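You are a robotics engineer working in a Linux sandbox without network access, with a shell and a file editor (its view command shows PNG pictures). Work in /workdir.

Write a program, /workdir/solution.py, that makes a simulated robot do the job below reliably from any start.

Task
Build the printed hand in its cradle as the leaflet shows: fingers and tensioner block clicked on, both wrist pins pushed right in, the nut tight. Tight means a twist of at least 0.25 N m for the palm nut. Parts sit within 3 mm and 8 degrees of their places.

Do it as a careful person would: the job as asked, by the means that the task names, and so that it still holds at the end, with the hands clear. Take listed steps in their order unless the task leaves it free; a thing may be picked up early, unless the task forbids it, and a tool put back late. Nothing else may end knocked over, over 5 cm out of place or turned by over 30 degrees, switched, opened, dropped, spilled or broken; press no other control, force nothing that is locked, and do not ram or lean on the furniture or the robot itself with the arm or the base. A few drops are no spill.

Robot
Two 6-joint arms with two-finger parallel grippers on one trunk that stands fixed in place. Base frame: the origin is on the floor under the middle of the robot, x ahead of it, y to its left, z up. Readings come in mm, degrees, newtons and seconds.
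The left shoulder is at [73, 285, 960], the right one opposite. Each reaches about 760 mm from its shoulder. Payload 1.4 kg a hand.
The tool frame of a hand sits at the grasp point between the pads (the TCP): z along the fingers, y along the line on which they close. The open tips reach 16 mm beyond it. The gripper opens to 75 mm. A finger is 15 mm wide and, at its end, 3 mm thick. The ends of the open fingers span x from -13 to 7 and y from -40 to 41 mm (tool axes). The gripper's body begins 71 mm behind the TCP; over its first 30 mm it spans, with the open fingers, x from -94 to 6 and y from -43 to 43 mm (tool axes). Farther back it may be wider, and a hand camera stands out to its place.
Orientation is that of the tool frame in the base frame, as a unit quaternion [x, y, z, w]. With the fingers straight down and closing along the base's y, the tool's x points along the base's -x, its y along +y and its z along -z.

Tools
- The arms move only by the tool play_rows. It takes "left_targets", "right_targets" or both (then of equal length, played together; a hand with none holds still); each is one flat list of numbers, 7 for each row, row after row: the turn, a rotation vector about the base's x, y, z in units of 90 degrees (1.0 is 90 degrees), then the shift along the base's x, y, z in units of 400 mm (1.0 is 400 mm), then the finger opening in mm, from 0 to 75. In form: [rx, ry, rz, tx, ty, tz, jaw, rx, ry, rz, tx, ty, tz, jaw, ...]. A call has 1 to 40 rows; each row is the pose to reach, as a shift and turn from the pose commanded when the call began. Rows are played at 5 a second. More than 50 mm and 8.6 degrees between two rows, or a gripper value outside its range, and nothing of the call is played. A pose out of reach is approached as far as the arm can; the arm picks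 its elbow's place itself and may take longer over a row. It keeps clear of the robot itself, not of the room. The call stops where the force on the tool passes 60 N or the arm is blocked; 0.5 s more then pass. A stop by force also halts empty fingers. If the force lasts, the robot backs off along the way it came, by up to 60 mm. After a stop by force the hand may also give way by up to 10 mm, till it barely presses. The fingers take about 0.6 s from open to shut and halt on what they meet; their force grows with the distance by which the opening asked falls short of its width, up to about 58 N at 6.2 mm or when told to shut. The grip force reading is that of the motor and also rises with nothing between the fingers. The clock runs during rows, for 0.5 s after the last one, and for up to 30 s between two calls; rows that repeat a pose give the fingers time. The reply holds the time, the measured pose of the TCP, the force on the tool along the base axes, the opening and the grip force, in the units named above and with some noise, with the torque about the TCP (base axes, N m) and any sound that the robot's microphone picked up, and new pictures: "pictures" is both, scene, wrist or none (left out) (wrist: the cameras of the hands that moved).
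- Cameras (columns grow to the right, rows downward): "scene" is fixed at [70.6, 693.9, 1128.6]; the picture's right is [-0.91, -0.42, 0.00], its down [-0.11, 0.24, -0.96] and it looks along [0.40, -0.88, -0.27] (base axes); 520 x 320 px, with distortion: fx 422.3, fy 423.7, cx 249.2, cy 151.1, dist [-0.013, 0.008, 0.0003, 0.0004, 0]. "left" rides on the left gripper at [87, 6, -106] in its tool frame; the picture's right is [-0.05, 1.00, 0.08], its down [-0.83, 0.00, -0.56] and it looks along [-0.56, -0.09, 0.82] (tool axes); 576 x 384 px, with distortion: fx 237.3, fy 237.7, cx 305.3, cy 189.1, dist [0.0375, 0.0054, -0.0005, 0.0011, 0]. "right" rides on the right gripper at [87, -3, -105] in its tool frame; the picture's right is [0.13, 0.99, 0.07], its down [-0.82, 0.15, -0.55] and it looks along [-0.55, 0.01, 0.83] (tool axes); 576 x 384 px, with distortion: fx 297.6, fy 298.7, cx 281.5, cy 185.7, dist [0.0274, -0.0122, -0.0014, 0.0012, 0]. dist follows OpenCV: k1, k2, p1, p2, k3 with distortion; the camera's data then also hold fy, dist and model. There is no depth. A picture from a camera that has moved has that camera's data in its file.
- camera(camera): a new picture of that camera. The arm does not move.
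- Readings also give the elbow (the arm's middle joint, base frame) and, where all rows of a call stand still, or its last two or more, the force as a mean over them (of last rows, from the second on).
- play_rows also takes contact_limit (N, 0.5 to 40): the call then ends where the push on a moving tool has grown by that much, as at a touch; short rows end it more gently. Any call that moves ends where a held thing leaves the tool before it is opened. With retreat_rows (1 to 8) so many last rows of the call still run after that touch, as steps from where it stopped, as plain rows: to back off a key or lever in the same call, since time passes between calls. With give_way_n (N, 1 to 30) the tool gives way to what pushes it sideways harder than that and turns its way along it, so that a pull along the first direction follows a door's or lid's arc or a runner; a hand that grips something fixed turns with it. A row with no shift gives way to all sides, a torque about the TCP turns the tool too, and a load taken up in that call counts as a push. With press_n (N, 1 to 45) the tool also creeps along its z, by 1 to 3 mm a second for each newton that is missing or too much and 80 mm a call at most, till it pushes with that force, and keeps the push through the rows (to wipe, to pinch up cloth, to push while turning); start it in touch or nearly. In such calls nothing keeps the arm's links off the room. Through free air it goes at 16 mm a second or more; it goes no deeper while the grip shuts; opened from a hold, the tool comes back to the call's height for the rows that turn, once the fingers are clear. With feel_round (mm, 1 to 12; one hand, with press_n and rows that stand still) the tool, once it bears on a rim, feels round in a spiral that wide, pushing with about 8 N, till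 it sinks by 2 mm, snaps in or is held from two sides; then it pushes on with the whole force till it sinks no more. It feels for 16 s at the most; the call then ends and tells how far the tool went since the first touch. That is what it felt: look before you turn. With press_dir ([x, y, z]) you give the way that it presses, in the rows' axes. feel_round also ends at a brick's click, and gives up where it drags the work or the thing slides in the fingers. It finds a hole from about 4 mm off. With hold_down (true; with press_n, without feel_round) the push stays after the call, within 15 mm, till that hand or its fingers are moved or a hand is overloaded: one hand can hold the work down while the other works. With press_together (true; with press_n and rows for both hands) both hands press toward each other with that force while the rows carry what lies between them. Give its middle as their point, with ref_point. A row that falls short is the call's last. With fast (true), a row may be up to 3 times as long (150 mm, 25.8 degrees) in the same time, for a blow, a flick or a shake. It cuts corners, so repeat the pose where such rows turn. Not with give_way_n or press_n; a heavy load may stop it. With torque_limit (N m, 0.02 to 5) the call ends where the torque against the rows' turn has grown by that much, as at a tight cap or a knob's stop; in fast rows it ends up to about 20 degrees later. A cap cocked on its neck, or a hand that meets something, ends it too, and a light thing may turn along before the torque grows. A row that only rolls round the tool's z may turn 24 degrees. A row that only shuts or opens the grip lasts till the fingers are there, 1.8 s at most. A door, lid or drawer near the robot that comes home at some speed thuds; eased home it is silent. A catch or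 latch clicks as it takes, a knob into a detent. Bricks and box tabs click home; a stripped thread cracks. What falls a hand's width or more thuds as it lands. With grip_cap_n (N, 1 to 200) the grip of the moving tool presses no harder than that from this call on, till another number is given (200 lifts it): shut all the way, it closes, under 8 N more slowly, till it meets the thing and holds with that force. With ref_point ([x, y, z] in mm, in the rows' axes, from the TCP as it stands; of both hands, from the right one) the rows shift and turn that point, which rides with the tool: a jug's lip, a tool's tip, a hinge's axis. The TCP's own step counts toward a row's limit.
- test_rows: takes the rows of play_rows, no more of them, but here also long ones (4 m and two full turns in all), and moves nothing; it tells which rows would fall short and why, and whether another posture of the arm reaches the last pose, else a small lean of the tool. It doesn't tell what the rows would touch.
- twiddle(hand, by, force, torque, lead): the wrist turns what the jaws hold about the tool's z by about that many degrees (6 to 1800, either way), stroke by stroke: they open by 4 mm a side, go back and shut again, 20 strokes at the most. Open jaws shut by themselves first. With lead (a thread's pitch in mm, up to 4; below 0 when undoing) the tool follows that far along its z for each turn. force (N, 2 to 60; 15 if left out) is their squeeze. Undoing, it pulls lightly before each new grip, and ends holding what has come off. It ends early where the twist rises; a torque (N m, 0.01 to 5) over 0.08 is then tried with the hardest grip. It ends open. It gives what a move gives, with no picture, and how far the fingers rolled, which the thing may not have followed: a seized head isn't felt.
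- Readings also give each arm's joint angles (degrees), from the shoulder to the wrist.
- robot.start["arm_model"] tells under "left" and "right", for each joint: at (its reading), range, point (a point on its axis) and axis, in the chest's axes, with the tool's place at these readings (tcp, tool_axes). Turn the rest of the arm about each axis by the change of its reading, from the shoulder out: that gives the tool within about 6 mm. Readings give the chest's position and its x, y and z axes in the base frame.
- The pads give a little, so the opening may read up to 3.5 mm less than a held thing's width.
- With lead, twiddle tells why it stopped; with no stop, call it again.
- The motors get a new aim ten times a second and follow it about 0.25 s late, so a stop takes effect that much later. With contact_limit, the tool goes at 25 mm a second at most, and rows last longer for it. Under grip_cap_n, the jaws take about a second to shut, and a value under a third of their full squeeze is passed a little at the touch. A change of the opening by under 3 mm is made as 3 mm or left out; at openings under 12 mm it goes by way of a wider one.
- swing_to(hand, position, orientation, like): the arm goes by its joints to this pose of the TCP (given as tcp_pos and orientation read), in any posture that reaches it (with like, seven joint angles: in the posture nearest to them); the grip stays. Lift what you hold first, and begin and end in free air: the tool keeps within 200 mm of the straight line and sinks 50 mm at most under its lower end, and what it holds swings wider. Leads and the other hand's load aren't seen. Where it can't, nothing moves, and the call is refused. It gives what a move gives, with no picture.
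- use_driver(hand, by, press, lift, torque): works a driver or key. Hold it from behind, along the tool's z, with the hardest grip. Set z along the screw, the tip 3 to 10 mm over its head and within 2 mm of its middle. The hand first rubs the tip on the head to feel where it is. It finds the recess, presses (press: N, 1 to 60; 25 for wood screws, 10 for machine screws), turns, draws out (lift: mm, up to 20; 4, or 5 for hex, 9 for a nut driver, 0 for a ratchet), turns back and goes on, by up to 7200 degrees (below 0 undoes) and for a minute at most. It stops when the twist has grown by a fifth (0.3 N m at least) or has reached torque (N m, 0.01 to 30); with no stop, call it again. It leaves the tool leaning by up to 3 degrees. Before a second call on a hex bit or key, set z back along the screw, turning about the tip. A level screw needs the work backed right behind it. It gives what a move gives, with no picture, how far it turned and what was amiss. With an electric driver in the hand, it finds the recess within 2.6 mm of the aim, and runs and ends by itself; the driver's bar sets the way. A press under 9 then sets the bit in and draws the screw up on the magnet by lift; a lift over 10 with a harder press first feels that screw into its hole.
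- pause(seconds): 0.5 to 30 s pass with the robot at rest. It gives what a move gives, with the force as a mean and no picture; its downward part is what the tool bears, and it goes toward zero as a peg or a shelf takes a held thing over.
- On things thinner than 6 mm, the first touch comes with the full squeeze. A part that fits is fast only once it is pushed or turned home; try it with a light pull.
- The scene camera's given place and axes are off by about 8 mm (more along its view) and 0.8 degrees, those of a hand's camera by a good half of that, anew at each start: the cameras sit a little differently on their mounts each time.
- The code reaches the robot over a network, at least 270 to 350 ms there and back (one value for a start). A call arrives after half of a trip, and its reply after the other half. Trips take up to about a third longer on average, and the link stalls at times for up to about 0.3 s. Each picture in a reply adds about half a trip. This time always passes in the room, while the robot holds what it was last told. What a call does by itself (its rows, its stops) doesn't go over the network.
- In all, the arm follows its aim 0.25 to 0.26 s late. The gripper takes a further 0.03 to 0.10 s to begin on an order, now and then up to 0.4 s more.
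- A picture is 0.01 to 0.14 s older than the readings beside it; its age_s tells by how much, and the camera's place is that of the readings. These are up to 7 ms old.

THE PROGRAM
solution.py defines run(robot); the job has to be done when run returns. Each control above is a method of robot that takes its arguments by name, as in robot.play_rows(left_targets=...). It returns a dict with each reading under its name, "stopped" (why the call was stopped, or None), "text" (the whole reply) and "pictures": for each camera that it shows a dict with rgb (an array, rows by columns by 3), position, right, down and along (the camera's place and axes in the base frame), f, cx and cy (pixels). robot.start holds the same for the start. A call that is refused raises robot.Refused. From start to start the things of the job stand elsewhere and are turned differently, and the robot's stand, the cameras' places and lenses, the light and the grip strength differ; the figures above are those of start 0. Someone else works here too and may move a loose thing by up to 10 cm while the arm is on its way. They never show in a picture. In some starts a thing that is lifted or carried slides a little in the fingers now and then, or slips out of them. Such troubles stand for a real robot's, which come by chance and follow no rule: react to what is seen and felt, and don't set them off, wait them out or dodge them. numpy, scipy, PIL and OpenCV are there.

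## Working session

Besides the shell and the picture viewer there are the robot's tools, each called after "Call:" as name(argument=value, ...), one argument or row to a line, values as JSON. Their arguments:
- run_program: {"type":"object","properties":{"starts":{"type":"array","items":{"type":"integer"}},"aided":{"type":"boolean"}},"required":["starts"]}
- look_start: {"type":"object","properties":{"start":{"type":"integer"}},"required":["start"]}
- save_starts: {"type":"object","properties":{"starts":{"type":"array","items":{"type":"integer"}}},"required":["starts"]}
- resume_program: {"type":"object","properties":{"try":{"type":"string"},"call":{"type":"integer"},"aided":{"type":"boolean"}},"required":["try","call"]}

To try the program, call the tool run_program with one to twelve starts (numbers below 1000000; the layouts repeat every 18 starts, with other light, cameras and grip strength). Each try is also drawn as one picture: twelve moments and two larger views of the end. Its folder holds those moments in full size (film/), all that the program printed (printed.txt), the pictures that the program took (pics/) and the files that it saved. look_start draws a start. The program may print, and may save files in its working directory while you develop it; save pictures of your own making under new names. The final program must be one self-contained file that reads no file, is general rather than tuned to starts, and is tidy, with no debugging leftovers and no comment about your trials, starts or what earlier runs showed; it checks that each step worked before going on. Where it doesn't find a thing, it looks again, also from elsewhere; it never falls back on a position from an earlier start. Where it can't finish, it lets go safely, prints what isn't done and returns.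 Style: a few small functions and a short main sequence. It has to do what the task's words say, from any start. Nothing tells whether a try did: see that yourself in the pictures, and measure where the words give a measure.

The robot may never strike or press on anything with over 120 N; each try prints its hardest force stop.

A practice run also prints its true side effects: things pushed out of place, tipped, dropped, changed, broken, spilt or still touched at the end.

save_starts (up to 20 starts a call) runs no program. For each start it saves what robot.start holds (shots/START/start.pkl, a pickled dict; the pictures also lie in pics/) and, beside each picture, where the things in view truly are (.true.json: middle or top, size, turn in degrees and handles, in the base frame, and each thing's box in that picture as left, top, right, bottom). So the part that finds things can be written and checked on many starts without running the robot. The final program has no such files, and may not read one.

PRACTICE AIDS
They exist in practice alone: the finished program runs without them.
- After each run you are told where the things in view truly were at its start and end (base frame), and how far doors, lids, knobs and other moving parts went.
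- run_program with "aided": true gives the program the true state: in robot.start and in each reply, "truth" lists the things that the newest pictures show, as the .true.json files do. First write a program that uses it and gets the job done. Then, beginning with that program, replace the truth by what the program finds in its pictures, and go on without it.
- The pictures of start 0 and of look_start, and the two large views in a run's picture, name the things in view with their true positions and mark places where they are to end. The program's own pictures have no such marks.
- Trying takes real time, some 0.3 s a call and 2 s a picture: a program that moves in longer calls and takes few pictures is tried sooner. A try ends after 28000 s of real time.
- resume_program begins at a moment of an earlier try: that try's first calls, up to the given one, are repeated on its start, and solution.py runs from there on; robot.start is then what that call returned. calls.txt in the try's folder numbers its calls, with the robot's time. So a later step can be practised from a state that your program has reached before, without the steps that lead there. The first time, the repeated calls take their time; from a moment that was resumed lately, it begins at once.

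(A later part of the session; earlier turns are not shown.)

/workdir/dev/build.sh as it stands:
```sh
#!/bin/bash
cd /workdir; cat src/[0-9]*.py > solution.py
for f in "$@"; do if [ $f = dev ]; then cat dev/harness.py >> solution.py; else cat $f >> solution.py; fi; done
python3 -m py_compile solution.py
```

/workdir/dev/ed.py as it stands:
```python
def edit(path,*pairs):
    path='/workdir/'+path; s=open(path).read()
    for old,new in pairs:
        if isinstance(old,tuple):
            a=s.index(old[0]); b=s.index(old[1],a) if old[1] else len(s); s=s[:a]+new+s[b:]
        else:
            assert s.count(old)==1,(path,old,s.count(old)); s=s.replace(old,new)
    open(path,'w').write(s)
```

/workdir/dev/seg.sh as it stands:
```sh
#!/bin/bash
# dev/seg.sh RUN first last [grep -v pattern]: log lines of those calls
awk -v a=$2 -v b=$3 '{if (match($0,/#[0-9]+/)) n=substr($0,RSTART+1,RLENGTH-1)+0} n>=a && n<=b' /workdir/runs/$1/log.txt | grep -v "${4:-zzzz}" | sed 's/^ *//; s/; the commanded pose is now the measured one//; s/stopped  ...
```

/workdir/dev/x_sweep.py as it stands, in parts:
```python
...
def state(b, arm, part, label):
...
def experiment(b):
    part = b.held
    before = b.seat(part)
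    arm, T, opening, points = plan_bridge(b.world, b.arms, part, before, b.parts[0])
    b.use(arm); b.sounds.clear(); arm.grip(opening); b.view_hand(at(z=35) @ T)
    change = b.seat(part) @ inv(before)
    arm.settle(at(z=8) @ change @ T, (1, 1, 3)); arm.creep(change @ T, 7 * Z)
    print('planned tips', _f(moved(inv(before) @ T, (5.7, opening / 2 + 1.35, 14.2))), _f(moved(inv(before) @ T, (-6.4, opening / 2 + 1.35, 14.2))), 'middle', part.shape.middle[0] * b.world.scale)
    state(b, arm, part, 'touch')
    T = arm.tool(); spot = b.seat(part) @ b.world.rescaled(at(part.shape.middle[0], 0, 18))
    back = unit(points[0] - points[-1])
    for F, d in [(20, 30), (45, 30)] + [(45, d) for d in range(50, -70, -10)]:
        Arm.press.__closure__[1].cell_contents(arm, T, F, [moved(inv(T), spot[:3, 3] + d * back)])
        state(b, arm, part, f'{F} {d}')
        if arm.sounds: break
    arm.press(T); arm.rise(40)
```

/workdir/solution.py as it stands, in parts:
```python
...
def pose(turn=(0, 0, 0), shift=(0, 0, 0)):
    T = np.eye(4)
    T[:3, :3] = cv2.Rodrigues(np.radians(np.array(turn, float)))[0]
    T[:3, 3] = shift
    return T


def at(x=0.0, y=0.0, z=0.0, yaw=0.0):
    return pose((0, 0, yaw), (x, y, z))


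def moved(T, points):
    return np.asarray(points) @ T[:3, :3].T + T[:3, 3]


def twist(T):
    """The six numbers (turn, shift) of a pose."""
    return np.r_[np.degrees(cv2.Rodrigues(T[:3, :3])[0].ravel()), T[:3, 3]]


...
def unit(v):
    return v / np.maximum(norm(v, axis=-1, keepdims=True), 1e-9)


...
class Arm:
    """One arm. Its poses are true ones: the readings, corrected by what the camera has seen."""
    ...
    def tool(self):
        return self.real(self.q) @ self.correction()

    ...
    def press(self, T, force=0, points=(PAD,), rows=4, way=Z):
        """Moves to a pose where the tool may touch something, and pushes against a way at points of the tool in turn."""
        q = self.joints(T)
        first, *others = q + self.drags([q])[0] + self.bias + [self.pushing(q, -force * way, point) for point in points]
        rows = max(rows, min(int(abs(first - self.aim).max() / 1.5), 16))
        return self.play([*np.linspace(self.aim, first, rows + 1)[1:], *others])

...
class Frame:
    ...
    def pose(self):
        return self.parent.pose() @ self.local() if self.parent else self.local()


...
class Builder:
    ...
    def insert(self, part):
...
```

```bash
cd /workdir && for r in 033_start41 034_start37; do grep -A22 LIVE runs/$r/log.txt | grep -v play_rows | cut -c1-200; done
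```

```text
LIVE
  #111 BRIDGE right [38] [-5 47 68 65 -9 -76]
planned tips [-22.1 4.2 19.8] [-20.7 16.1 21.6] middle 18.132927102136243
120 touch F [-2 1 7] [-0.07 0.00] palm [0.0 0.3] rel [1.6 -0.6 -0.7 0.2 0.3 0.8] tip [16.8 2.2 17.3] [18.0 14.1 18.8] [(771, 0), (762, 0)]
122 20 30 F [3 -1 19] [0.01 0.32] palm [0.0 -0.1] rel [1.8 -0.3 -0.6 0.2 0.2 1.0] tip [16.7 2.5 17.0] [17.9 14.4 18.5] [(771, 0), (762, 0)]
124 45 30 F [1 -1 39] [0.12 0.50] palm [0.0 -0.0] rel [1.9 -0.6 -0.7 0.2 0.3 0.9] tip [16.9 2.4 17.0] [18.1 14.3 18.5] [(771, 0), (762, 0)]
126 45 50 F [-1 -1 37] [0.13 0.76] palm [0.0 -0.2] rel [1.7 -0.7 -0.9 0.4 0.2 0.7] tip [16.9 2.5 17.0] [18.1 14.4 18.5] [(771, 0), (762, 0)]
128 45 40 F [-3 -0 38] [0.10 0.66] palm [0.0 -0.1] rel [1.8 -0.5 -0.7 0.4 0.4 0.7] tip [16.8 2.3 17.3] [18.0 14.2 18.8] [(771, 0), (762, 0)]
130 45 30 F [-0 0 35] [-0.03 0.51] palm [-0.0 -0.1] rel [2.0 -0.3 -0.6 0.3 0.3 0.9] tip [16.8 2.4 16.9] [18.0 14.4 18.4] [(771, 0), (762, 0)]
132 45 20 F [0 0 36] [-0.03 0.40] palm [0.1 -0.1] rel [1.7 -0.0 -0.5 0.2 0.2 0.9] tip [16.7 2.3 17.1] [17.9 14.2 18.6] [(771, 0), (762, 0)]
134 45 10 F [1 -1 36] [0.01 0.33] palm [0.0 -0.1] rel [1.8 -0.5 -0.7 0.0 0.2 1.1] tip [16.9 2.5 16.7] [18.0 14.4 18.3] [(771, 0), (762, 0)]
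136 45 0 F [6 -1 36] [-0.09 0.32] palm [0.0 -0.1] rel [1.9 -0.4 -0.7 -0.0 0.2 1.0] tip [16.9 2.5 16.8] [18.1 14.4 18.3] [(771, 0), (762, 0)]
138 45 -10 F [7 -2 38] [-0.20 0.00] palm [0.1 0.2] rel [1.5 -1.0 -0.9 -0.0 0.2 0.7] tip [16.8 2.4 17.0] [17.9 14.3 18.5] [(771, 0), (762, 0)]
140 45 -20 F [3 -1 37] [-0.20 -0.05] palm [0.1 0.1] rel [1.3 -0.8 -0.8 -0.1 0.1 0.7] tip [17.0 2.5 16.7] [18.2 14.5 18.3] [(771, 0), (762, 1)]
142 45 -30 F [3 -2 38] [-0.18 -0.06] palm [0.1 -0.0] rel [0.7 -0.7 -0.5 -0.1 0.5 0.0] tip [16.9 2.0 17.4] [18.1 13.9 19.2] [(771, 0), (762, 1)]
144 45 -40 F [2 -2 37] [-0.16 -0.09] palm [0.1 -0.2] rel [0.8 -0.8 -0.8 -0.1 0.7 -0.3] tip [17.0 2.0 17.4] [18.1 13.9 19.2] [(771, 0), (762, 1)]
146 45 -50 F [2 -3 37] [-0.20 -0.15] palm [0.1 -0.1] rel [0.7 -1.3 -0.5 0.0 0.4 -0.3] tip [16.8 2.2 17.2] [18.0 14.0 19.1] [(771, 0), (762, 2)]
148 45 -60 F [4 -2 39] [-0.20 -0.04] palm [0.0 0.1] rel [0.5 -1.3 -0.3 0.2 0.1 0.1] tip [16.9 2.3 17.0] [18.1 14.1 18.9] [(771, 0), (762, 2)]
LIVE
  #415 BRIDGE right [68] [5 39 82 59 -7 -87]
planned tips [-55.3 0.2 15.8] [-55.3 12.1 18.0] middle 15.343167752997905
428 touch F [-2 -0 4] [0.01 0.15] palm [-0.1 -0.4] rel [-1.0 -0.3 -0.9 0.0 1.0 -0.9] tip [13.8 1.9 17.0] [13.6 13.8 19.4] [(778, 0), (770, 0)]
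430 20 30 F [0 -0 18] [0.01 0.22] palm [-0.1 -0.4] rel [-0.9 -0.5 -1.0 0.1 1.1 -1.4] tip [13.7 1.7 16.9] [13.5 13.6 19.3] [(778, 0), (770, 0)]
432 45 30 F [6 -0 38] [-0.03 0.73] palm [-0.2 -0.4] rel [-2.0 -0.9 -1.3 0.4 1.8 -2.1] tip [13.3 0.8 17.7] [13.1 12.6 20.3] [(778, 0), (770, 0)]
434 45 50 F [2 0 37] [-0.02 0.94] palm [-0.3 -0.5] rel [-1.8 -0.5 -1.1 0.3 1.5 -1.8] tip [13.5 1.2 17.4] [13.3 13.0 20.0] [(778, 0), (770, 0)]
436 45 40 F [4 0 37] [-0.14 0.89] palm [-0.2 -0.5] rel [-1.6 -0.7 -1.1 0.2 1.4 -1.8] tip [13.6 1.3 17.3] [13.4 13.1 19.8] [(778, 0), (770, 0)]
438 45 30 F [4 1 38] [-0.14 0.77] palm [-0.3 -0.5] rel [-1.9 -0.8 -1.3 0.3 1.8 -2.2] tip [13.3 0.8 17.7] [13.1 12.6 20.3] [(778, 0), (770, 0)]
440 45 20 F [7 1 36] [-0.05 0.69] palm [-0.3 -0.4] rel [-2.8 -0.5 -2.0 0.3 2.1 -2.3] tip [13.2 0.3 18.0] [12.8 12.1 20.8] [(778, 0), (770, 0)]
442 45 10 F [6 1 37] [-0.14 0.65] palm [-0.3 -0.5] rel [-2.8 -0.4 -1.9 0.4 2.6 -2.8] tip [13.1 -0.0 18.3] [12.7 11.8 21.1] [(778, 0), (770, 0)]
444 45 0 F [4 -0 37] [-0.09 0.43] palm [-0.2 -0.4] rel [-2.8 -0.5 -2.2 0.3 2.3 -2.4] tip [13.2 0.3 17.8] [12.8 12.1 20.6] [(778, 0), (770, 0)]
446 45 -10 F [4 1 37] [-0.07 0.29] palm [-0.2 -0.5] rel [-2.8 -0.7 -2.2 0.3 2.5 -2.6] tip [13.2 0.3 17.9] [12.8 12.0 20.6] [(778, 0), (770, 1)]
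448 45 -20 F [5 0 37] [-0.12 0.35] palm [-0.2 -0.4] rel [-2.9 -0.8 -2.0 0.4 2.5 -2.7] tip [13.2 0.1 18.0] [12.8 11.9 20.8] [(778, 0), (770, 1)]
450 45 -30 F [2 0 37] [-0.04 -0.16] palm [-0.1 -0.4] rel [-3.2 -1.0 -1.7 0.4 1.8 -2.3] tip [13.4 0.7 17.4] [13.0 12.5 20.3] [(778, 0), (770, 1)]
452 45 -40 F [6 0 38] [-0.01 0.08] palm [-0.1 -0.4] rel [-3.2 -1.1 -1.5 0.4 1.7 -2.1] tip [13.4 0.8 17.3] [13.1 12.6 20.2] [(778, 0), (770, 1)]
454 45 -50 F [6 0 37] [-0.09 0.24] palm [-0.1 -0.4] rel [-3.1 -1.1 -1.8 0.4 2.1 -2.4] tip [13.3 0.5 17.6] [13.0 12.3 20.4] [(778, 0), (770, 1)]
456 45 -60 F [1 -0 37] [-0.05 -0.33] palm [-0.2 -0.5] rel [-3.7 -1.2 -0.9 0.4 1.8 -2.6] tip [13.3 0.7 17.6] [13.1 12.4 20.5] [(778, 0), (770, 2)]
```

```bash
cd /workdir; W=120 dev/seg.sh 030_start41 405 420 "confirm\|hold w"; W=120 dev/seg.sh 030_start44 335 350 "confirm\|hold w"; grep -h "pop" runs/02[12]_*/log.txt | grep heard | wc -l;  for f in runs/02[12]_*/log.txt; do grep -m1 -B3 "heard.*pop" $f | cut -c1-110; done
```

```text
#412 LOWER orange link [-0.2 -0.4 -0.0 0.3 0.2 1.2] base [0.2 -0.3 0.4 1.1 0.1 0.3]
#413 press 12 [-0 1 13] [-0.05 -0.08 -0.06] [-0.0 0.2 0.1 1.0 -0.7 1.6]
#414 play_rows F=[-1.6, -0.6, 18.9] w=15.2 heard: snap, pop
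#414 press 22 [-2 -1 19] [0.10 0.29 -0.05] [0.0 -0.0 -0.0 1.9 0.4 3.4] POP SNAP
#415 play_rows F=[-0.5, 0.6, -0.3] w=15.2 heard: snap
#419 RESULT orange link e=0.64 c=0.37 lat 2.2 ray -5.7 rot 0.4 [0.1 0.1 -0.3 0.7 0.2 0.1] | true [-0.5 2.2 0.8] -86 0
#419 BRIDGE right [38] [-5 47 68 65 -9 -77]
#338 LOWER orange link [-0.0 -0.0 -0.0 0.2 -0.3 1.8] base [0.1 -0.1 0.1 0.3 -0.4 0.2]
#339 press 12 [1 1 12] [0.02 0.00 0.01] [-0.1 0.1 0.0 1.0 0.1 1.3]
#340 press 22 [2 0 20] [0.08 0.00 -0.02] [-0.1 0.2 0.0 2.0 0.4 2.5]
#341 press 32 [0 0 26] [0.11 -0.08 -0.01] [-0.0 0.8 -0.1 5.8 0.7 4.4]
#342 play_rows F=[-1.8, 0.1, 32.4] w=14.8 heard: snap, pop
#342 press 42 [-2 0 32] [0.19 -0.28 0.00] [-0.3 1.7 -0.1 10.7 1.0 10.2] POP SNAP
#343 play_rows F=[0.4, 0.5, -1.7] w=14.8 heard: snap
#347 RESULT orange link e=0.55 c=0.49 lat 2.1 ray 0.3 rot 0.9 [-0.0 -0.1 0.1 0.9 -0.0 0.1] | true [-1.6 0.7 -0.0] -87 0
#347 BRIDGE right [37] [-1 38 84 56 -14 -79]
2
      #462 press 52 [-3 1 51] [-0.11 -0.07 0.00] [-0.9 1.7 0.0 10.4 5.4 11.3] 
    #463 play_rows F=[-5.5, 0.9, 3.7] w=13.9 heard: snap | stopped in row 4 (right hand): the arm was blocked 
      #464 press 60 [1 1 2] [-0.04 0.22 -0.02] [0.8 -0.2 -0.3 0.2 -0.2 -0.7] SNAP
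    #465 play_rows F=[-4.2, -0.9, 9.2] w=13.9 heard: pop
  #228 LOWER yellow link [-0.1 -0.5 -0.5 1.0 -0.1 1.1] base [0.1 -0.1 0.3 0.3 -0.1 0.3]
      #229 press 12 [-2 1 14] [0.07 -0.10 0.00] [0.1 0.2 0.2 0.8 -0.7 -0.3] 
      #230 press 22 [-2 1 23] [0.06 -0.38 0.01] [0.1 0.5 0.3 1.8 -1.1 -0.4] 
    #231 play_rows F=[0.2, 0.1, 31.2] w=16.0 heard: pop
```

```bash
cd /workdir && python3 - <<'E'
import sys; sys.path.insert(0,'dev')
from ed import edit
edit('dev/x_sweep.py',(("    for F, d in [(20","        if arm.sounds"),"""    point = spot[:3, 3] + 14 * back; axis = unit(np.cross(Z, -back))
    for F, d in [(45, d) for d in (-2, 0, 1, 2, 3, 4, 5, 6, 7, 8, 9)]:
        R = pose(d * axis, point) @ at(*-point) @ T
        Arm.press.__closure__[1].cell_contents(arm, R, F, [moved(inv(T), point)])
        state(b, arm, part, f'{F} {d} {twist(arm.tool() @ inv(T))[:3] @ axis:.1f}')
"""),("        if arm.sounds: break\n",""))
E
dev/build.sh dev dev/hybrid.py dev/x_sweep.py; tail -9 solution.py
```

```text
    state(b, arm, part, 'touch')
    T = arm.tool(); spot = b.seat(part) @ b.world.rescaled(at(part.shape.middle[0], 0, 18))
    back = unit(points[0] - points[-1])
    point = spot[:3, 3] + 14 * back; axis = unit(np.cross(Z, -back))
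    for F, d in [(45, d) for d in (-2, 0, 1, 2, 3, 4, 5, 6, 7, 8, 9)]:
        R = pose(d * axis, point) @ at(*-point) @ T
        Arm.press.__closure__[1].cell_contents(arm, R, F, [moved(inv(T), point)])
        state(b, arm, part, f'{F} {d} {twist(arm.tool() @ inv(T))[:3] @ axis:.1f}')
    arm.press(T); arm.rise(40)
```

Call:
resume_program(
  try="030_start41",
  call=111,
  aided=true,
)

```text
start 41: the program ran to its end; ended at 284 s after 33 calls; force stops 0; side effects: none; picture: runs/035_start41/film.png
truly, at the start (base frame, mm): printed palm middle [264.0, -137.0, 751.0], turned -92.0 degrees; tendon bar middle [339.0, -494.0, 739.0], turned 175.0 degrees; palm cover middle [428.0, -119.0, 737.0], turned 84.0 degrees; forearm cuff middle [656.0, 8.0, 758.0], turned -113.0 degrees; wrist pin middle [495.0, -90.0, 740.0], turned -69.0 degrees; wrist pin middle [367.0, 53.0, 740.0], turned 79.0 degrees; thumb link middle [590.0, -632.0, 741.0], turned -103.0 degrees; thumb tip middle [266.0, -369.0, 741.0], turned 63.0 degrees; finger link middle [403.0, -684.0, 741.0], turned -57.0 degrees; finger tip middle [273.0, -20.0, 741.0], turned 61.0 degrees; finger link middle [409.0, -472.0, 741.0], turned -10.0 degrees; finger tip middle [472.0, -561.0, 741.0], turned 153.0 degrees; finger link middle [292.0, -641.0, 741.0], turned 149.0 degrees; finger tip middle [372.0, -547.0, 741.0], turned 17.0 degrees; finger link middle [496.0, -438.0, 741.0], turned 30.0 degrees; finger tip middle [421.0, 152.0, 741.0], turned 150.0 degrees
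truly, at the end (base frame, mm): printed palm middle [448.0, -309.0, 771.0], turned -87.0 degrees; tendon bar middle [339.0, -494.0, 739.0], turned 175.0 degrees; palm cover middle [428.0, -119.0, 737.0], turned 84.0 degrees; forearm cuff middle [656.0, 8.0, 758.0], turned -113.0 degrees; wrist pin middle [495.0, -90.0, 740.0], turned -69.0 degrees; thumb link middle [590.0, -632.0, 741.0], turned -103.0 degrees; thumb tip middle [266.0, -369.0, 741.0], turned 63.0 degrees; finger link middle [403.0, -684.0, 741.0], turned -57.0 degrees; finger tip middle [273.0, -20.0, 741.0], turned 61.0 degrees; finger link middle [409.0, -472.0, 741.0], turned -10.0 degrees; finger tip middle [472.0, -561.0, 741.0], turned 153.0 degrees; finger link middle [292.0, -641.0, 741.0], turned 149.0 degrees; finger tip middle [372.0, -547.0, 741.0], turned 17.0 degrees; finger link middle [509.0, -359.0, 761.0], turned -87.0 degrees; finger tip middle [421.0, 152.0, 741.0], turned 150.0 degrees; palm nut middle [242.0, 67.0, 738.0], turned 22.0 degrees
```

Call:
resume_program(
  try="030_start37",
  call=415,
  aided=true,
)

```text
start 37: the program ran to its end; ended at 811 s after 35 calls; force stops 0; side effects: none; picture: runs/036_start37/film.png
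truly, at the start (base frame, mm): printed palm middle [526.0, 55.0, 759.0], turned 24.0 degrees; tendon bar middle [325.0, -771.0, 749.0], turned -58.0 degrees; palm cover middle [404.0, -52.0, 746.0], turned 110.0 degrees; forearm cuff middle [261.0, -108.0, 766.0], turned -160.0 degrees; wrist pin middle [498.0, -200.0, 750.0], turned -92.0 degrees; wrist pin middle [574.0, -555.0, 750.0], turned -153.0 degrees; thumb link middle [294.0, -557.0, 750.0], turned 59.0 degrees; thumb tip middle [419.0, -398.0, 750.0], turned -61.0 degrees; finger link middle [490.0, -539.0, 750.0], turned -102.0 degrees; finger tip middle [334.0, -511.0, 750.0], turned 101.0 degrees; finger link middle [531.0, -105.0, 750.0], turned 21.0 degrees; finger tip middle [271.0, 54.0, 750.0], turned 104.0 degrees; finger link middle [571.0, -446.0, 750.0], turned 23.0 degrees; finger tip middle [223.0, -268.0, 750.0], turned 76.0 degrees; finger link middle [238.0, -629.0, 750.0], turned -89.0 degrees; finger tip middle [309.0, 128.0, 750.0], turned 14.0 degrees
truly, at the end (base frame, mm): printed palm middle [399.0, -274.0, 778.0], turned -83.0 degrees; tendon bar middle [325.0, -771.0, 749.0], turned -58.0 degrees; palm cover middle [402.0, -63.0, 746.0], turned 112.0 degrees; forearm cuff middle [261.0, -108.0, 766.0], turned -160.0 degrees; wrist pin middle [498.0, -200.0, 750.0], turned -92.0 degrees; wrist pin middle [574.0, -555.0, 750.0], turned -153.0 degrees; thumb link middle [400.0, -218.0, 769.0], turned -83.0 degrees; thumb tip middle [419.0, -398.0, 750.0], turned -61.0 degrees; finger link middle [454.0, -238.0, 769.0], turned -82.0 degrees; finger tip middle [334.0, -511.0, 750.0], turned 101.0 degrees; finger link middle [464.0, -263.0, 769.0], turned -84.0 degrees;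 finger link middle [465.0, -290.0, 769.0], turned -83.0 degrees; finger tip middle [500.0, -288.0, 769.0], turned -83.0 degrees; finger link middle [457.0, -317.0, 769.0], turned -84.0 degrees; finger tip middle [486.0, -319.0, 769.0], turned -85.0 degrees; palm nut middle [301.0, -618.0, 748.0], turned -65.0 degrees
```

Call:
resume_program(
  try="030_start46",
  call=102,
  aided=true,
)

```text
start 46: the program ran to its end; ended at 268 s after 35 calls; force stops 0; side effects: none; picture: runs/037_start46/film.png
truly, at the start (base frame, mm): printed palm middle [605.0, -47.0, 762.0], turned -68.0 degrees; tendon bar middle [449.0, -140.0, 750.0], turned 168.0 degrees; palm cover middle [477.0, -20.0, 748.0], turned -9.0 degrees; forearm cuff middle [294.0, -138.0, 770.0], turned -167.0 degrees; wrist pin middle [500.0, 141.0, 751.0], turned -151.0 degrees; wrist pin middle [499.0, -465.0, 751.0], turned -78.0 degrees; thumb link middle [604.0, -208.0, 752.0], turned -29.0 degrees; thumb tip middle [370.0, -629.0, 752.0], turned -7.0 degrees; finger link middle [491.0, -591.0, 752.0], turned 25.0 degrees; finger tip middle [381.0, -460.0, 752.0], turned 132.0 degrees; finger link middle [328.0, -531.0, 752.0], turned -73.0 degrees; finger tip middle [433.0, -693.0, 752.0], turned 72.0 degrees; finger link middle [305.0, -673.0, 752.0], turned 62.0 degrees; finger tip middle [336.0, -23.0, 752.0], turned 113.0 degrees; finger link middle [256.0, -367.0, 752.0], turned -160.0 degrees; finger tip middle [266.0, 20.0, 752.0], turned -61.0 degrees
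truly, at the end (base frame, mm): printed palm middle [464.0, -298.0, 784.0], turned -83.0 degrees; tendon bar middle [449.0, -140.0, 750.0], turned 168.0 degrees; palm cover middle [477.0, -20.0, 748.0], turned -9.0 degrees; forearm cuff middle [294.0, -138.0, 770.0], turned -167.0 degrees; wrist pin middle [500.0, 141.0, 751.0], turned -151.0 degrees; wrist pin middle [499.0, -465.0, 751.0], turned -78.0 degrees; thumb link middle [604.0, -208.0, 752.0], turned -29.0 degrees; thumb tip middle [370.0, -629.0, 752.0], turned -7.0 degrees; finger link middle [491.0, -591.0, 752.0], turned 25.0 degrees; finger tip middle [381.0, -460.0, 752.0], turned 132.0 degrees; finger link middle [328.0, -531.0, 752.0], turned -73.0 degrees; finger tip middle [433.0, -693.0, 752.0], turned 72.0 degrees; finger link middle [305.0, -673.0, 752.0], turned 62.0 degrees; finger tip middle [336.0, -23.0, 752.0], turned 113.0 degrees; finger link middle [532.0, -347.0, 775.0], turned -83.0 degrees; finger tip middle [266.0, 20.0, 752.0], turned -61.0 degrees
```

Call:
resume_program(
  try="030_start43",
  call=376,
  aided=true,
)

```text
start 43: the program ran to its end; ended at 707 s after 39 calls; force stops 0; side effects: none; picture: runs/038_start43/film.png
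truly, at the start (base frame, mm): printed palm middle [414.0, 459.0, 764.0], turned 179.0 degrees; tendon bar middle [352.0, 36.0, 752.0], turned 95.0 degrees; palm cover middle [496.0, 575.0, 750.0], turned -6.0 degrees; forearm cuff middle [567.0, 650.0, 772.0], turned 78.0 degrees; wrist pin middle [443.0, 107.0, 753.0], turned 125.0 degrees; wrist pin middle [270.0, -13.0, 753.0], turned -49.0 degrees; thumb link middle [596.0, 154.0, 754.0], turned -89.0 degrees; thumb tip middle [391.0, 548.0, 754.0], turned 59.0 degrees; finger link middle [311.0, 553.0, 754.0], turned -124.0 degrees; finger tip middle [580.0, 84.0, 754.0], turned 154.0 degrees; finger link middle [289.0, -132.0, 754.0], turned -167.0 degrees; finger tip middle [294.0, 84.0, 754.0], turned 28.0 degrees; finger link middle [626.0, 247.0, 754.0], turned 33.0 degrees; finger tip middle [615.0, -30.0, 754.0], turned 42.0 degrees; finger link middle [270.0, 354.0, 754.0], turned 12.0 degrees; finger tip middle [636.0, 367.0, 754.0], turned -144.0 degrees
truly, at the end (base frame, mm): printed palm middle [462.0, 246.0, 785.0], turned -95.0 degrees; tendon bar middle [352.0, 36.0, 752.0], turned 95.0 degrees; palm cover middle [496.0, 575.0, 750.0], turned -6.0 degrees; forearm cuff middle [567.0, 650.0, 772.0], turned 78.0 degrees; wrist pin middle [443.0, 107.0, 753.0], turned 125.0 degrees; wrist pin middle [270.0, -13.0, 753.0], turned -49.0 degrees; thumb link middle [478.0, 308.0, 775.0], turned -95.0 degrees; thumb tip middle [391.0, 548.0, 754.0], turned 59.0 degrees; finger link middle [533.0, 272.0, 775.0], turned -95.0 degrees; finger tip middle [580.0, 84.0, 754.0], turned 154.0 degrees; finger link middle [537.0, 242.0, 775.0], turned -95.0 degrees; finger tip middle [294.0, 84.0,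 754.0], turned 28.0 degrees; finger link middle [531.0, 213.0, 775.0], turned -96.0 degrees; finger tip middle [615.0, -30.0, 754.0], turned 42.0 degrees; finger link middle [517.0, 185.0, 775.0], turned -96.0 degrees; finger tip middle [548.0, 175.0, 775.0], turned -97.0 degrees
```

```bash
cd /workdir && for r in runs/03[5-8]_*; do echo $r; grep -A22 LIVE $r/log.txt | grep -v "play_rows.*snap\|LIVE\|planned" | sed 's/palm \[[^]]*\] //; s/tip \(\[[^]]*\]\) \[[^]]*\]/tip \1/' | cut -c1-200; done
```

```text
runs/035_start41
  #111 BRIDGE right [38] [-5 47 68 65 -9 -76]
119 touch F [-2 -0 5] [-0.01 0.02] rel [1.5 -0.6 -0.8 0.6 0.2 1.0] tip [16.0 2.1 17.2] [(771, 0), (762, 0)]
121 45 -2 -0.6 F [8 -2 39] [0.10 0.71] rel [-2.2 0.4 -1.0 0.4 -0.0 1.4] tip [15.9 1.6 17.8] [(771, 0), (762, 0)]
123 45 0 1.3 F [0 -0 42] [0.02 0.46] rel [0.4 -0.2 -0.3 0.5 0.2 0.7] tip [15.9 1.7 17.5] [(771, 0), (762, 0)]
125 45 1 2.2 F [2 -2 37] [-0.15 -0.03] rel [0.7 -1.4 -0.5 0.6 -0.1 0.4] tip [16.0 2.2 16.9] [(771, 0), (762, 2)]
127 45 2 3.0 F [-3 0 37] [-0.19 -0.37] rel [1.9 -0.5 -0.6 0.2 0.1 0.1] tip [16.3 2.4 16.7] [(771, 0), (761, 0)] snap
129 45 3 4.0 F [-5 0 40] [-0.32 -0.72] rel [2.1 0.1 -0.2 -0.1 0.2 -0.1] tip [16.4 2.5 16.7] [(771, 0), (761, 0)] snap
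131 45 4 5.2 F [-5 -0 37] [-0.34 -0.68] rel [2.1 0.3 -0.0 -0.0 -0.0 0.2] tip [16.3 2.4 16.8] [(771, 0), (761, 0)] snap
133 45 5 5.7 F [-4 0 36] [-0.35 -0.63] rel [2.0 0.1 -0.0 -0.0 -0.2 0.3] tip [16.4 2.4 16.7] [(771, 0), (761, 0)] snap
135 45 6 7.0 F [-5 1 42] [-0.31 -0.78] rel [1.9 0.1 -0.2 -0.0 0.1 -0.1] tip [16.3 2.3 17.0] [(771, 0), (761, 0)] snap
137 45 7 7.5 F [-2 1 37] [-0.31 -0.65] rel [2.1 0.6 0.1 -0.2 -0.1 0.1] tip [16.3 2.3 16.9] [(771, 0), (761, 0)] snap
139 45 8 8.6 F [-2 1 41] [-0.30 -0.62] rel [1.9 1.2 0.5 -0.3 -0.1 0.2] tip [16.4 2.4 16.8] [(771, 0), (761, 0)] snap
141 45 9 9.9 F [-5 1 42] [-0.27 -0.70] rel [2.3 1.1 0.5 -0.4 -0.1 0.2] tip [16.5 2.7 16.5] [(771, 0), (761, 0)] snap
runs/036_start37
  #415 BRIDGE right [68] [5 39 82 59 -7 -87]
425 touch F [2 1 7] [-0.05 0.23] rel [-2.3 0.1 -1.7 0.1 1.1 -0.7] tip [14.9 1.5 17.4] [(778, 0), (770, 0)]
427 45 -2 0.4 F [8 1 40] [-0.20 1.16] rel [-2.7 -0.0 -1.8 0.1 1.0 -0.8] tip [14.1 1.3 19.2] [(778, 0), (770, 0)]
429 45 0 2.6 F [4 -0 41] [-0.01 0.91] rel [-1.4 -0.3 -0.3 0.1 0.7 -1.0] tip [14.3 2.1 16.8] [(778, 0), (770, 0)]
431 45 1 3.0 F [0 0 36] [-0.01 -0.62] rel [-2.8 -0.5 -0.3 0.4 0.4 -1.0] tip [14.2 2.1 16.3] [(778, 0), (770, 2)]
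433 45 2 3.6 F [-4 1 36] [-0.04 -1.06] rel [-5.2 -0.4 0.6 0.2 0.2 -1.3] tip [14.4 2.3 16.0] [(778, 0), (769, 5)]
435 45 3 4.5 F [-6 -0 40] [0.12 -1.59] rel [-2.7 -0.3 -0.3 -0.1 1.0 -2.1] tip [14.2 1.7 16.2] [(778, 0), (769, 0)] snap
437 45 4 5.8 F [-5 -0 39] [0.07 -1.52] rel [-2.4 -1.3 0.1 -0.2 1.3 -1.9] tip [14.3 1.9 16.1] [(778, 0), (769, 0)] snap
439 45 5 6.4 F [-4 0 35] [0.01 -1.30] rel [-2.2 -0.5 0.3 -0.2 0.9 -2.1] tip [14.3 2.0 16.2] [(778, 0), (769, 0)] snap
441 45 6 6.9 F [-5 -1 39] [0.00 -1.48] rel [-1.9 -0.4 0.4 -0.3 0.9 -2.3] tip [14.3 2.1 16.1] [(778, 0), (769, 0)] snap
443 45 7 8.4 F [-6 -0 40] [0.05 -1.51] rel [-2.5 -3.0 0.4 -0.2 1.1 -0.2] tip [14.4 2.2 15.8] [(778, 0), (769, 0)] snap
445 45 8 9.0 F [-3 1 36] [-0.02 -1.36] rel [-2.2 -3.5 -0.1 -0.1 1.2 -0.3] tip [14.4 2.1 16.0] [(778, 0), (769, 0)] snap
447 45 9 9.9 F [-7 -1 42] [0.12 -1.54] rel [-2.3 -3.9 0.2 0.0 1.3 0.2] tip [14.4 2.0 16.2] [(778, 0), (769, 0)] snap
runs/037_start46
  #102 BRIDGE right [40] [-2 48 62 68 -9 -85]
112 touch F [3 -1 7] [0.03 0.07] rel [-0.5 -0.5 -0.4 0.7 -0.2 1.1] tip [18.7 2.7 18.0] [(784, 0), (775, 0)]
114 45 -2 -0.8 F [1 -0 36] [-0.03 0.84] rel [-3.2 -1.9 -1.9 1.4 1.2 -1.0] tip [18.1 1.2 20.8] [(784, 0), (775, 0)]
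116 45 0 1.4 F [-2 0 38] [0.00 0.68] rel [-3.8 -1.1 -1.7 1.3 1.6 -1.4] tip [18.3 0.3 20.2] [(784, 0), (775, 0)]
118 45 1 2.0 F [-2 -0 34] [-0.20 0.10] rel [-3.8 -0.8 -1.1 1.0 0.3 -0.0] tip [18.5 1.5 18.7] [(784, 0), (774, 0)]
120 45 2 2.9 F [-4 0 38] [-0.08 -0.07] rel [-3.7 -1.0 -1.3 1.0 0.5 -0.3] tip [18.5 1.5 18.7] [(785, 1), (774, 1)]
122 45 3 4.0 F [-4 0 36] [-0.16 -0.28] rel [-3.9 -2.1 -1.2 0.9 0.3 -0.7] tip [18.6 1.5 18.8] [(786, 2), (774, 1)]
124 45 4 4.5 F [-5 -0 34] [-0.21 -0.26] rel [-3.5 -2.7 -1.4 0.9 0.5 -1.0] tip [18.7 1.4 18.9] [(786, 3), (774, 1)]
126 45 5 5.7 F [-6 -0 39] [-0.17 -0.40] rel [-3.4 -4.1 -1.2 0.9 0.4 -1.5] tip [18.8 1.4 18.9] [(787, 3), (773, 0)]
128 45 6 6.7 F [-1 2 36] [-0.23 -0.30] rel [-1.0 -4.7 -0.1 0.6 0.3 -1.5] tip [18.9 2.3 18.6] [(789, 5), (773, 0)]
130 45 7 7.7 F [-8 1 39] [-0.25 -0.55] rel [0.9 -5.0 -0.4 0.5 0.3 -1.0] tip [18.8 2.8 18.2] [(789, 5), (773, 0)]
132 45 8 8.5 F [1 -1 35] [-0.22 -0.33] rel [1.7 -4.8 -0.4 0.5 0.2 -0.5] tip [18.8 3.2 17.8] [(789, 5), (773, 0)]
134 45 9 9.3 F [-7 1 40] [-0.32 -0.50] rel [1.4 -4.4 -0.2 0.4 0.2 -0.5] tip [18.7 3.0 18.0] [(789, 5), (773, 0)]
runs/038_start43
  #376 BRIDGE left [65] [-19 55 51 76 2 88]
390 touch F [-4 2 6] [0.10 0.14] rel [-1.4 0.1 0.1 -0.1 1.3 3.4] tip [14.1 -1.7 18.0] [(785, 0), (776, 0)]
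392 45 -2 0.2 F [3 -2 41] [0.51 0.83] rel [3.6 -0.2 0.1 -0.0 1.6 3.5] tip [13.7 -0.5 19.8] [(785, 0), (776, 0)]
394 45 0 2.3 F [2 -1 44] [0.46 0.86] rel [0.3 -0.2 -0.8 -0.1 1.9 3.6] tip [13.8 -2.0 17.2] [(785, 0), (776, 0)]
396 45 1 3.4 F [1 -2 44] [0.47 0.89] rel [-0.5 0.2 -0.6 -0.1 1.8 3.9] tip [13.7 -2.3 15.6] [(785, 0), (776, 0)]
398 45 2 3.9 F [3 -2 40] [0.42 0.70] rel [-0.9 -0.1 -0.0 0.1 1.2 3.1] tip [13.5 -2.1 15.7] [(785, 0), (776, 0)]
400 45 3 5.2 F [-5 3 43] [-0.16 -1.18] rel [-0.1 -0.2 -0.5 -0.1 1.6 1.9] tip [13.6 -2.0 15.4] [(785, 0), (775, 0)] snap
402 45 4 6.5 F [-4 1 41] [-0.38 -1.70] rel [-0.2 -0.4 -0.5 -0.1 1.5 1.8] tip [13.4 -2.1 15.2] [(785, 0), (775, 0)] snap
404 45 5 7.3 F [-6 2 42] [-0.42 -1.67] rel [-0.6 -0.1 -0.5 -0.1 1.6 2.2] tip [13.5 -2.2 15.0] [(785, 0), (775, 0)] snap
406 45 6 8.2 F [-8 1 42] [-0.35 -1.76] rel [-0.8 0.1 -0.4 -0.1 1.6 2.2] tip [13.5 -2.2 14.9] [(785, 0), (775, 0)] snap
408 45 7 9.1 F [-6 1 42] [-0.41 -1.65] rel [-1.3 0.4 -0.4 -0.2 1.6 2.6] tip [13.4 -2.4 14.6] [(785, 0), (775, 0)] snap
410 45 8 10.1 F [-9 3 41] [-0.39 -1.68] rel [-0.7 0.6 -0.7 -0.1 1.8 2.6] tip [13.4 -2.3 14.8] [(785, 0), (775, 0)] snap
412 45 9 11.1 F [-4 1 44] [-0.37 -1.64] rel [-0.3 0.7 -1.0 -0.2 1.9 2.5] tip [13.4 -2.3 14.7] [(785, 0), (775, 0)] snap
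```

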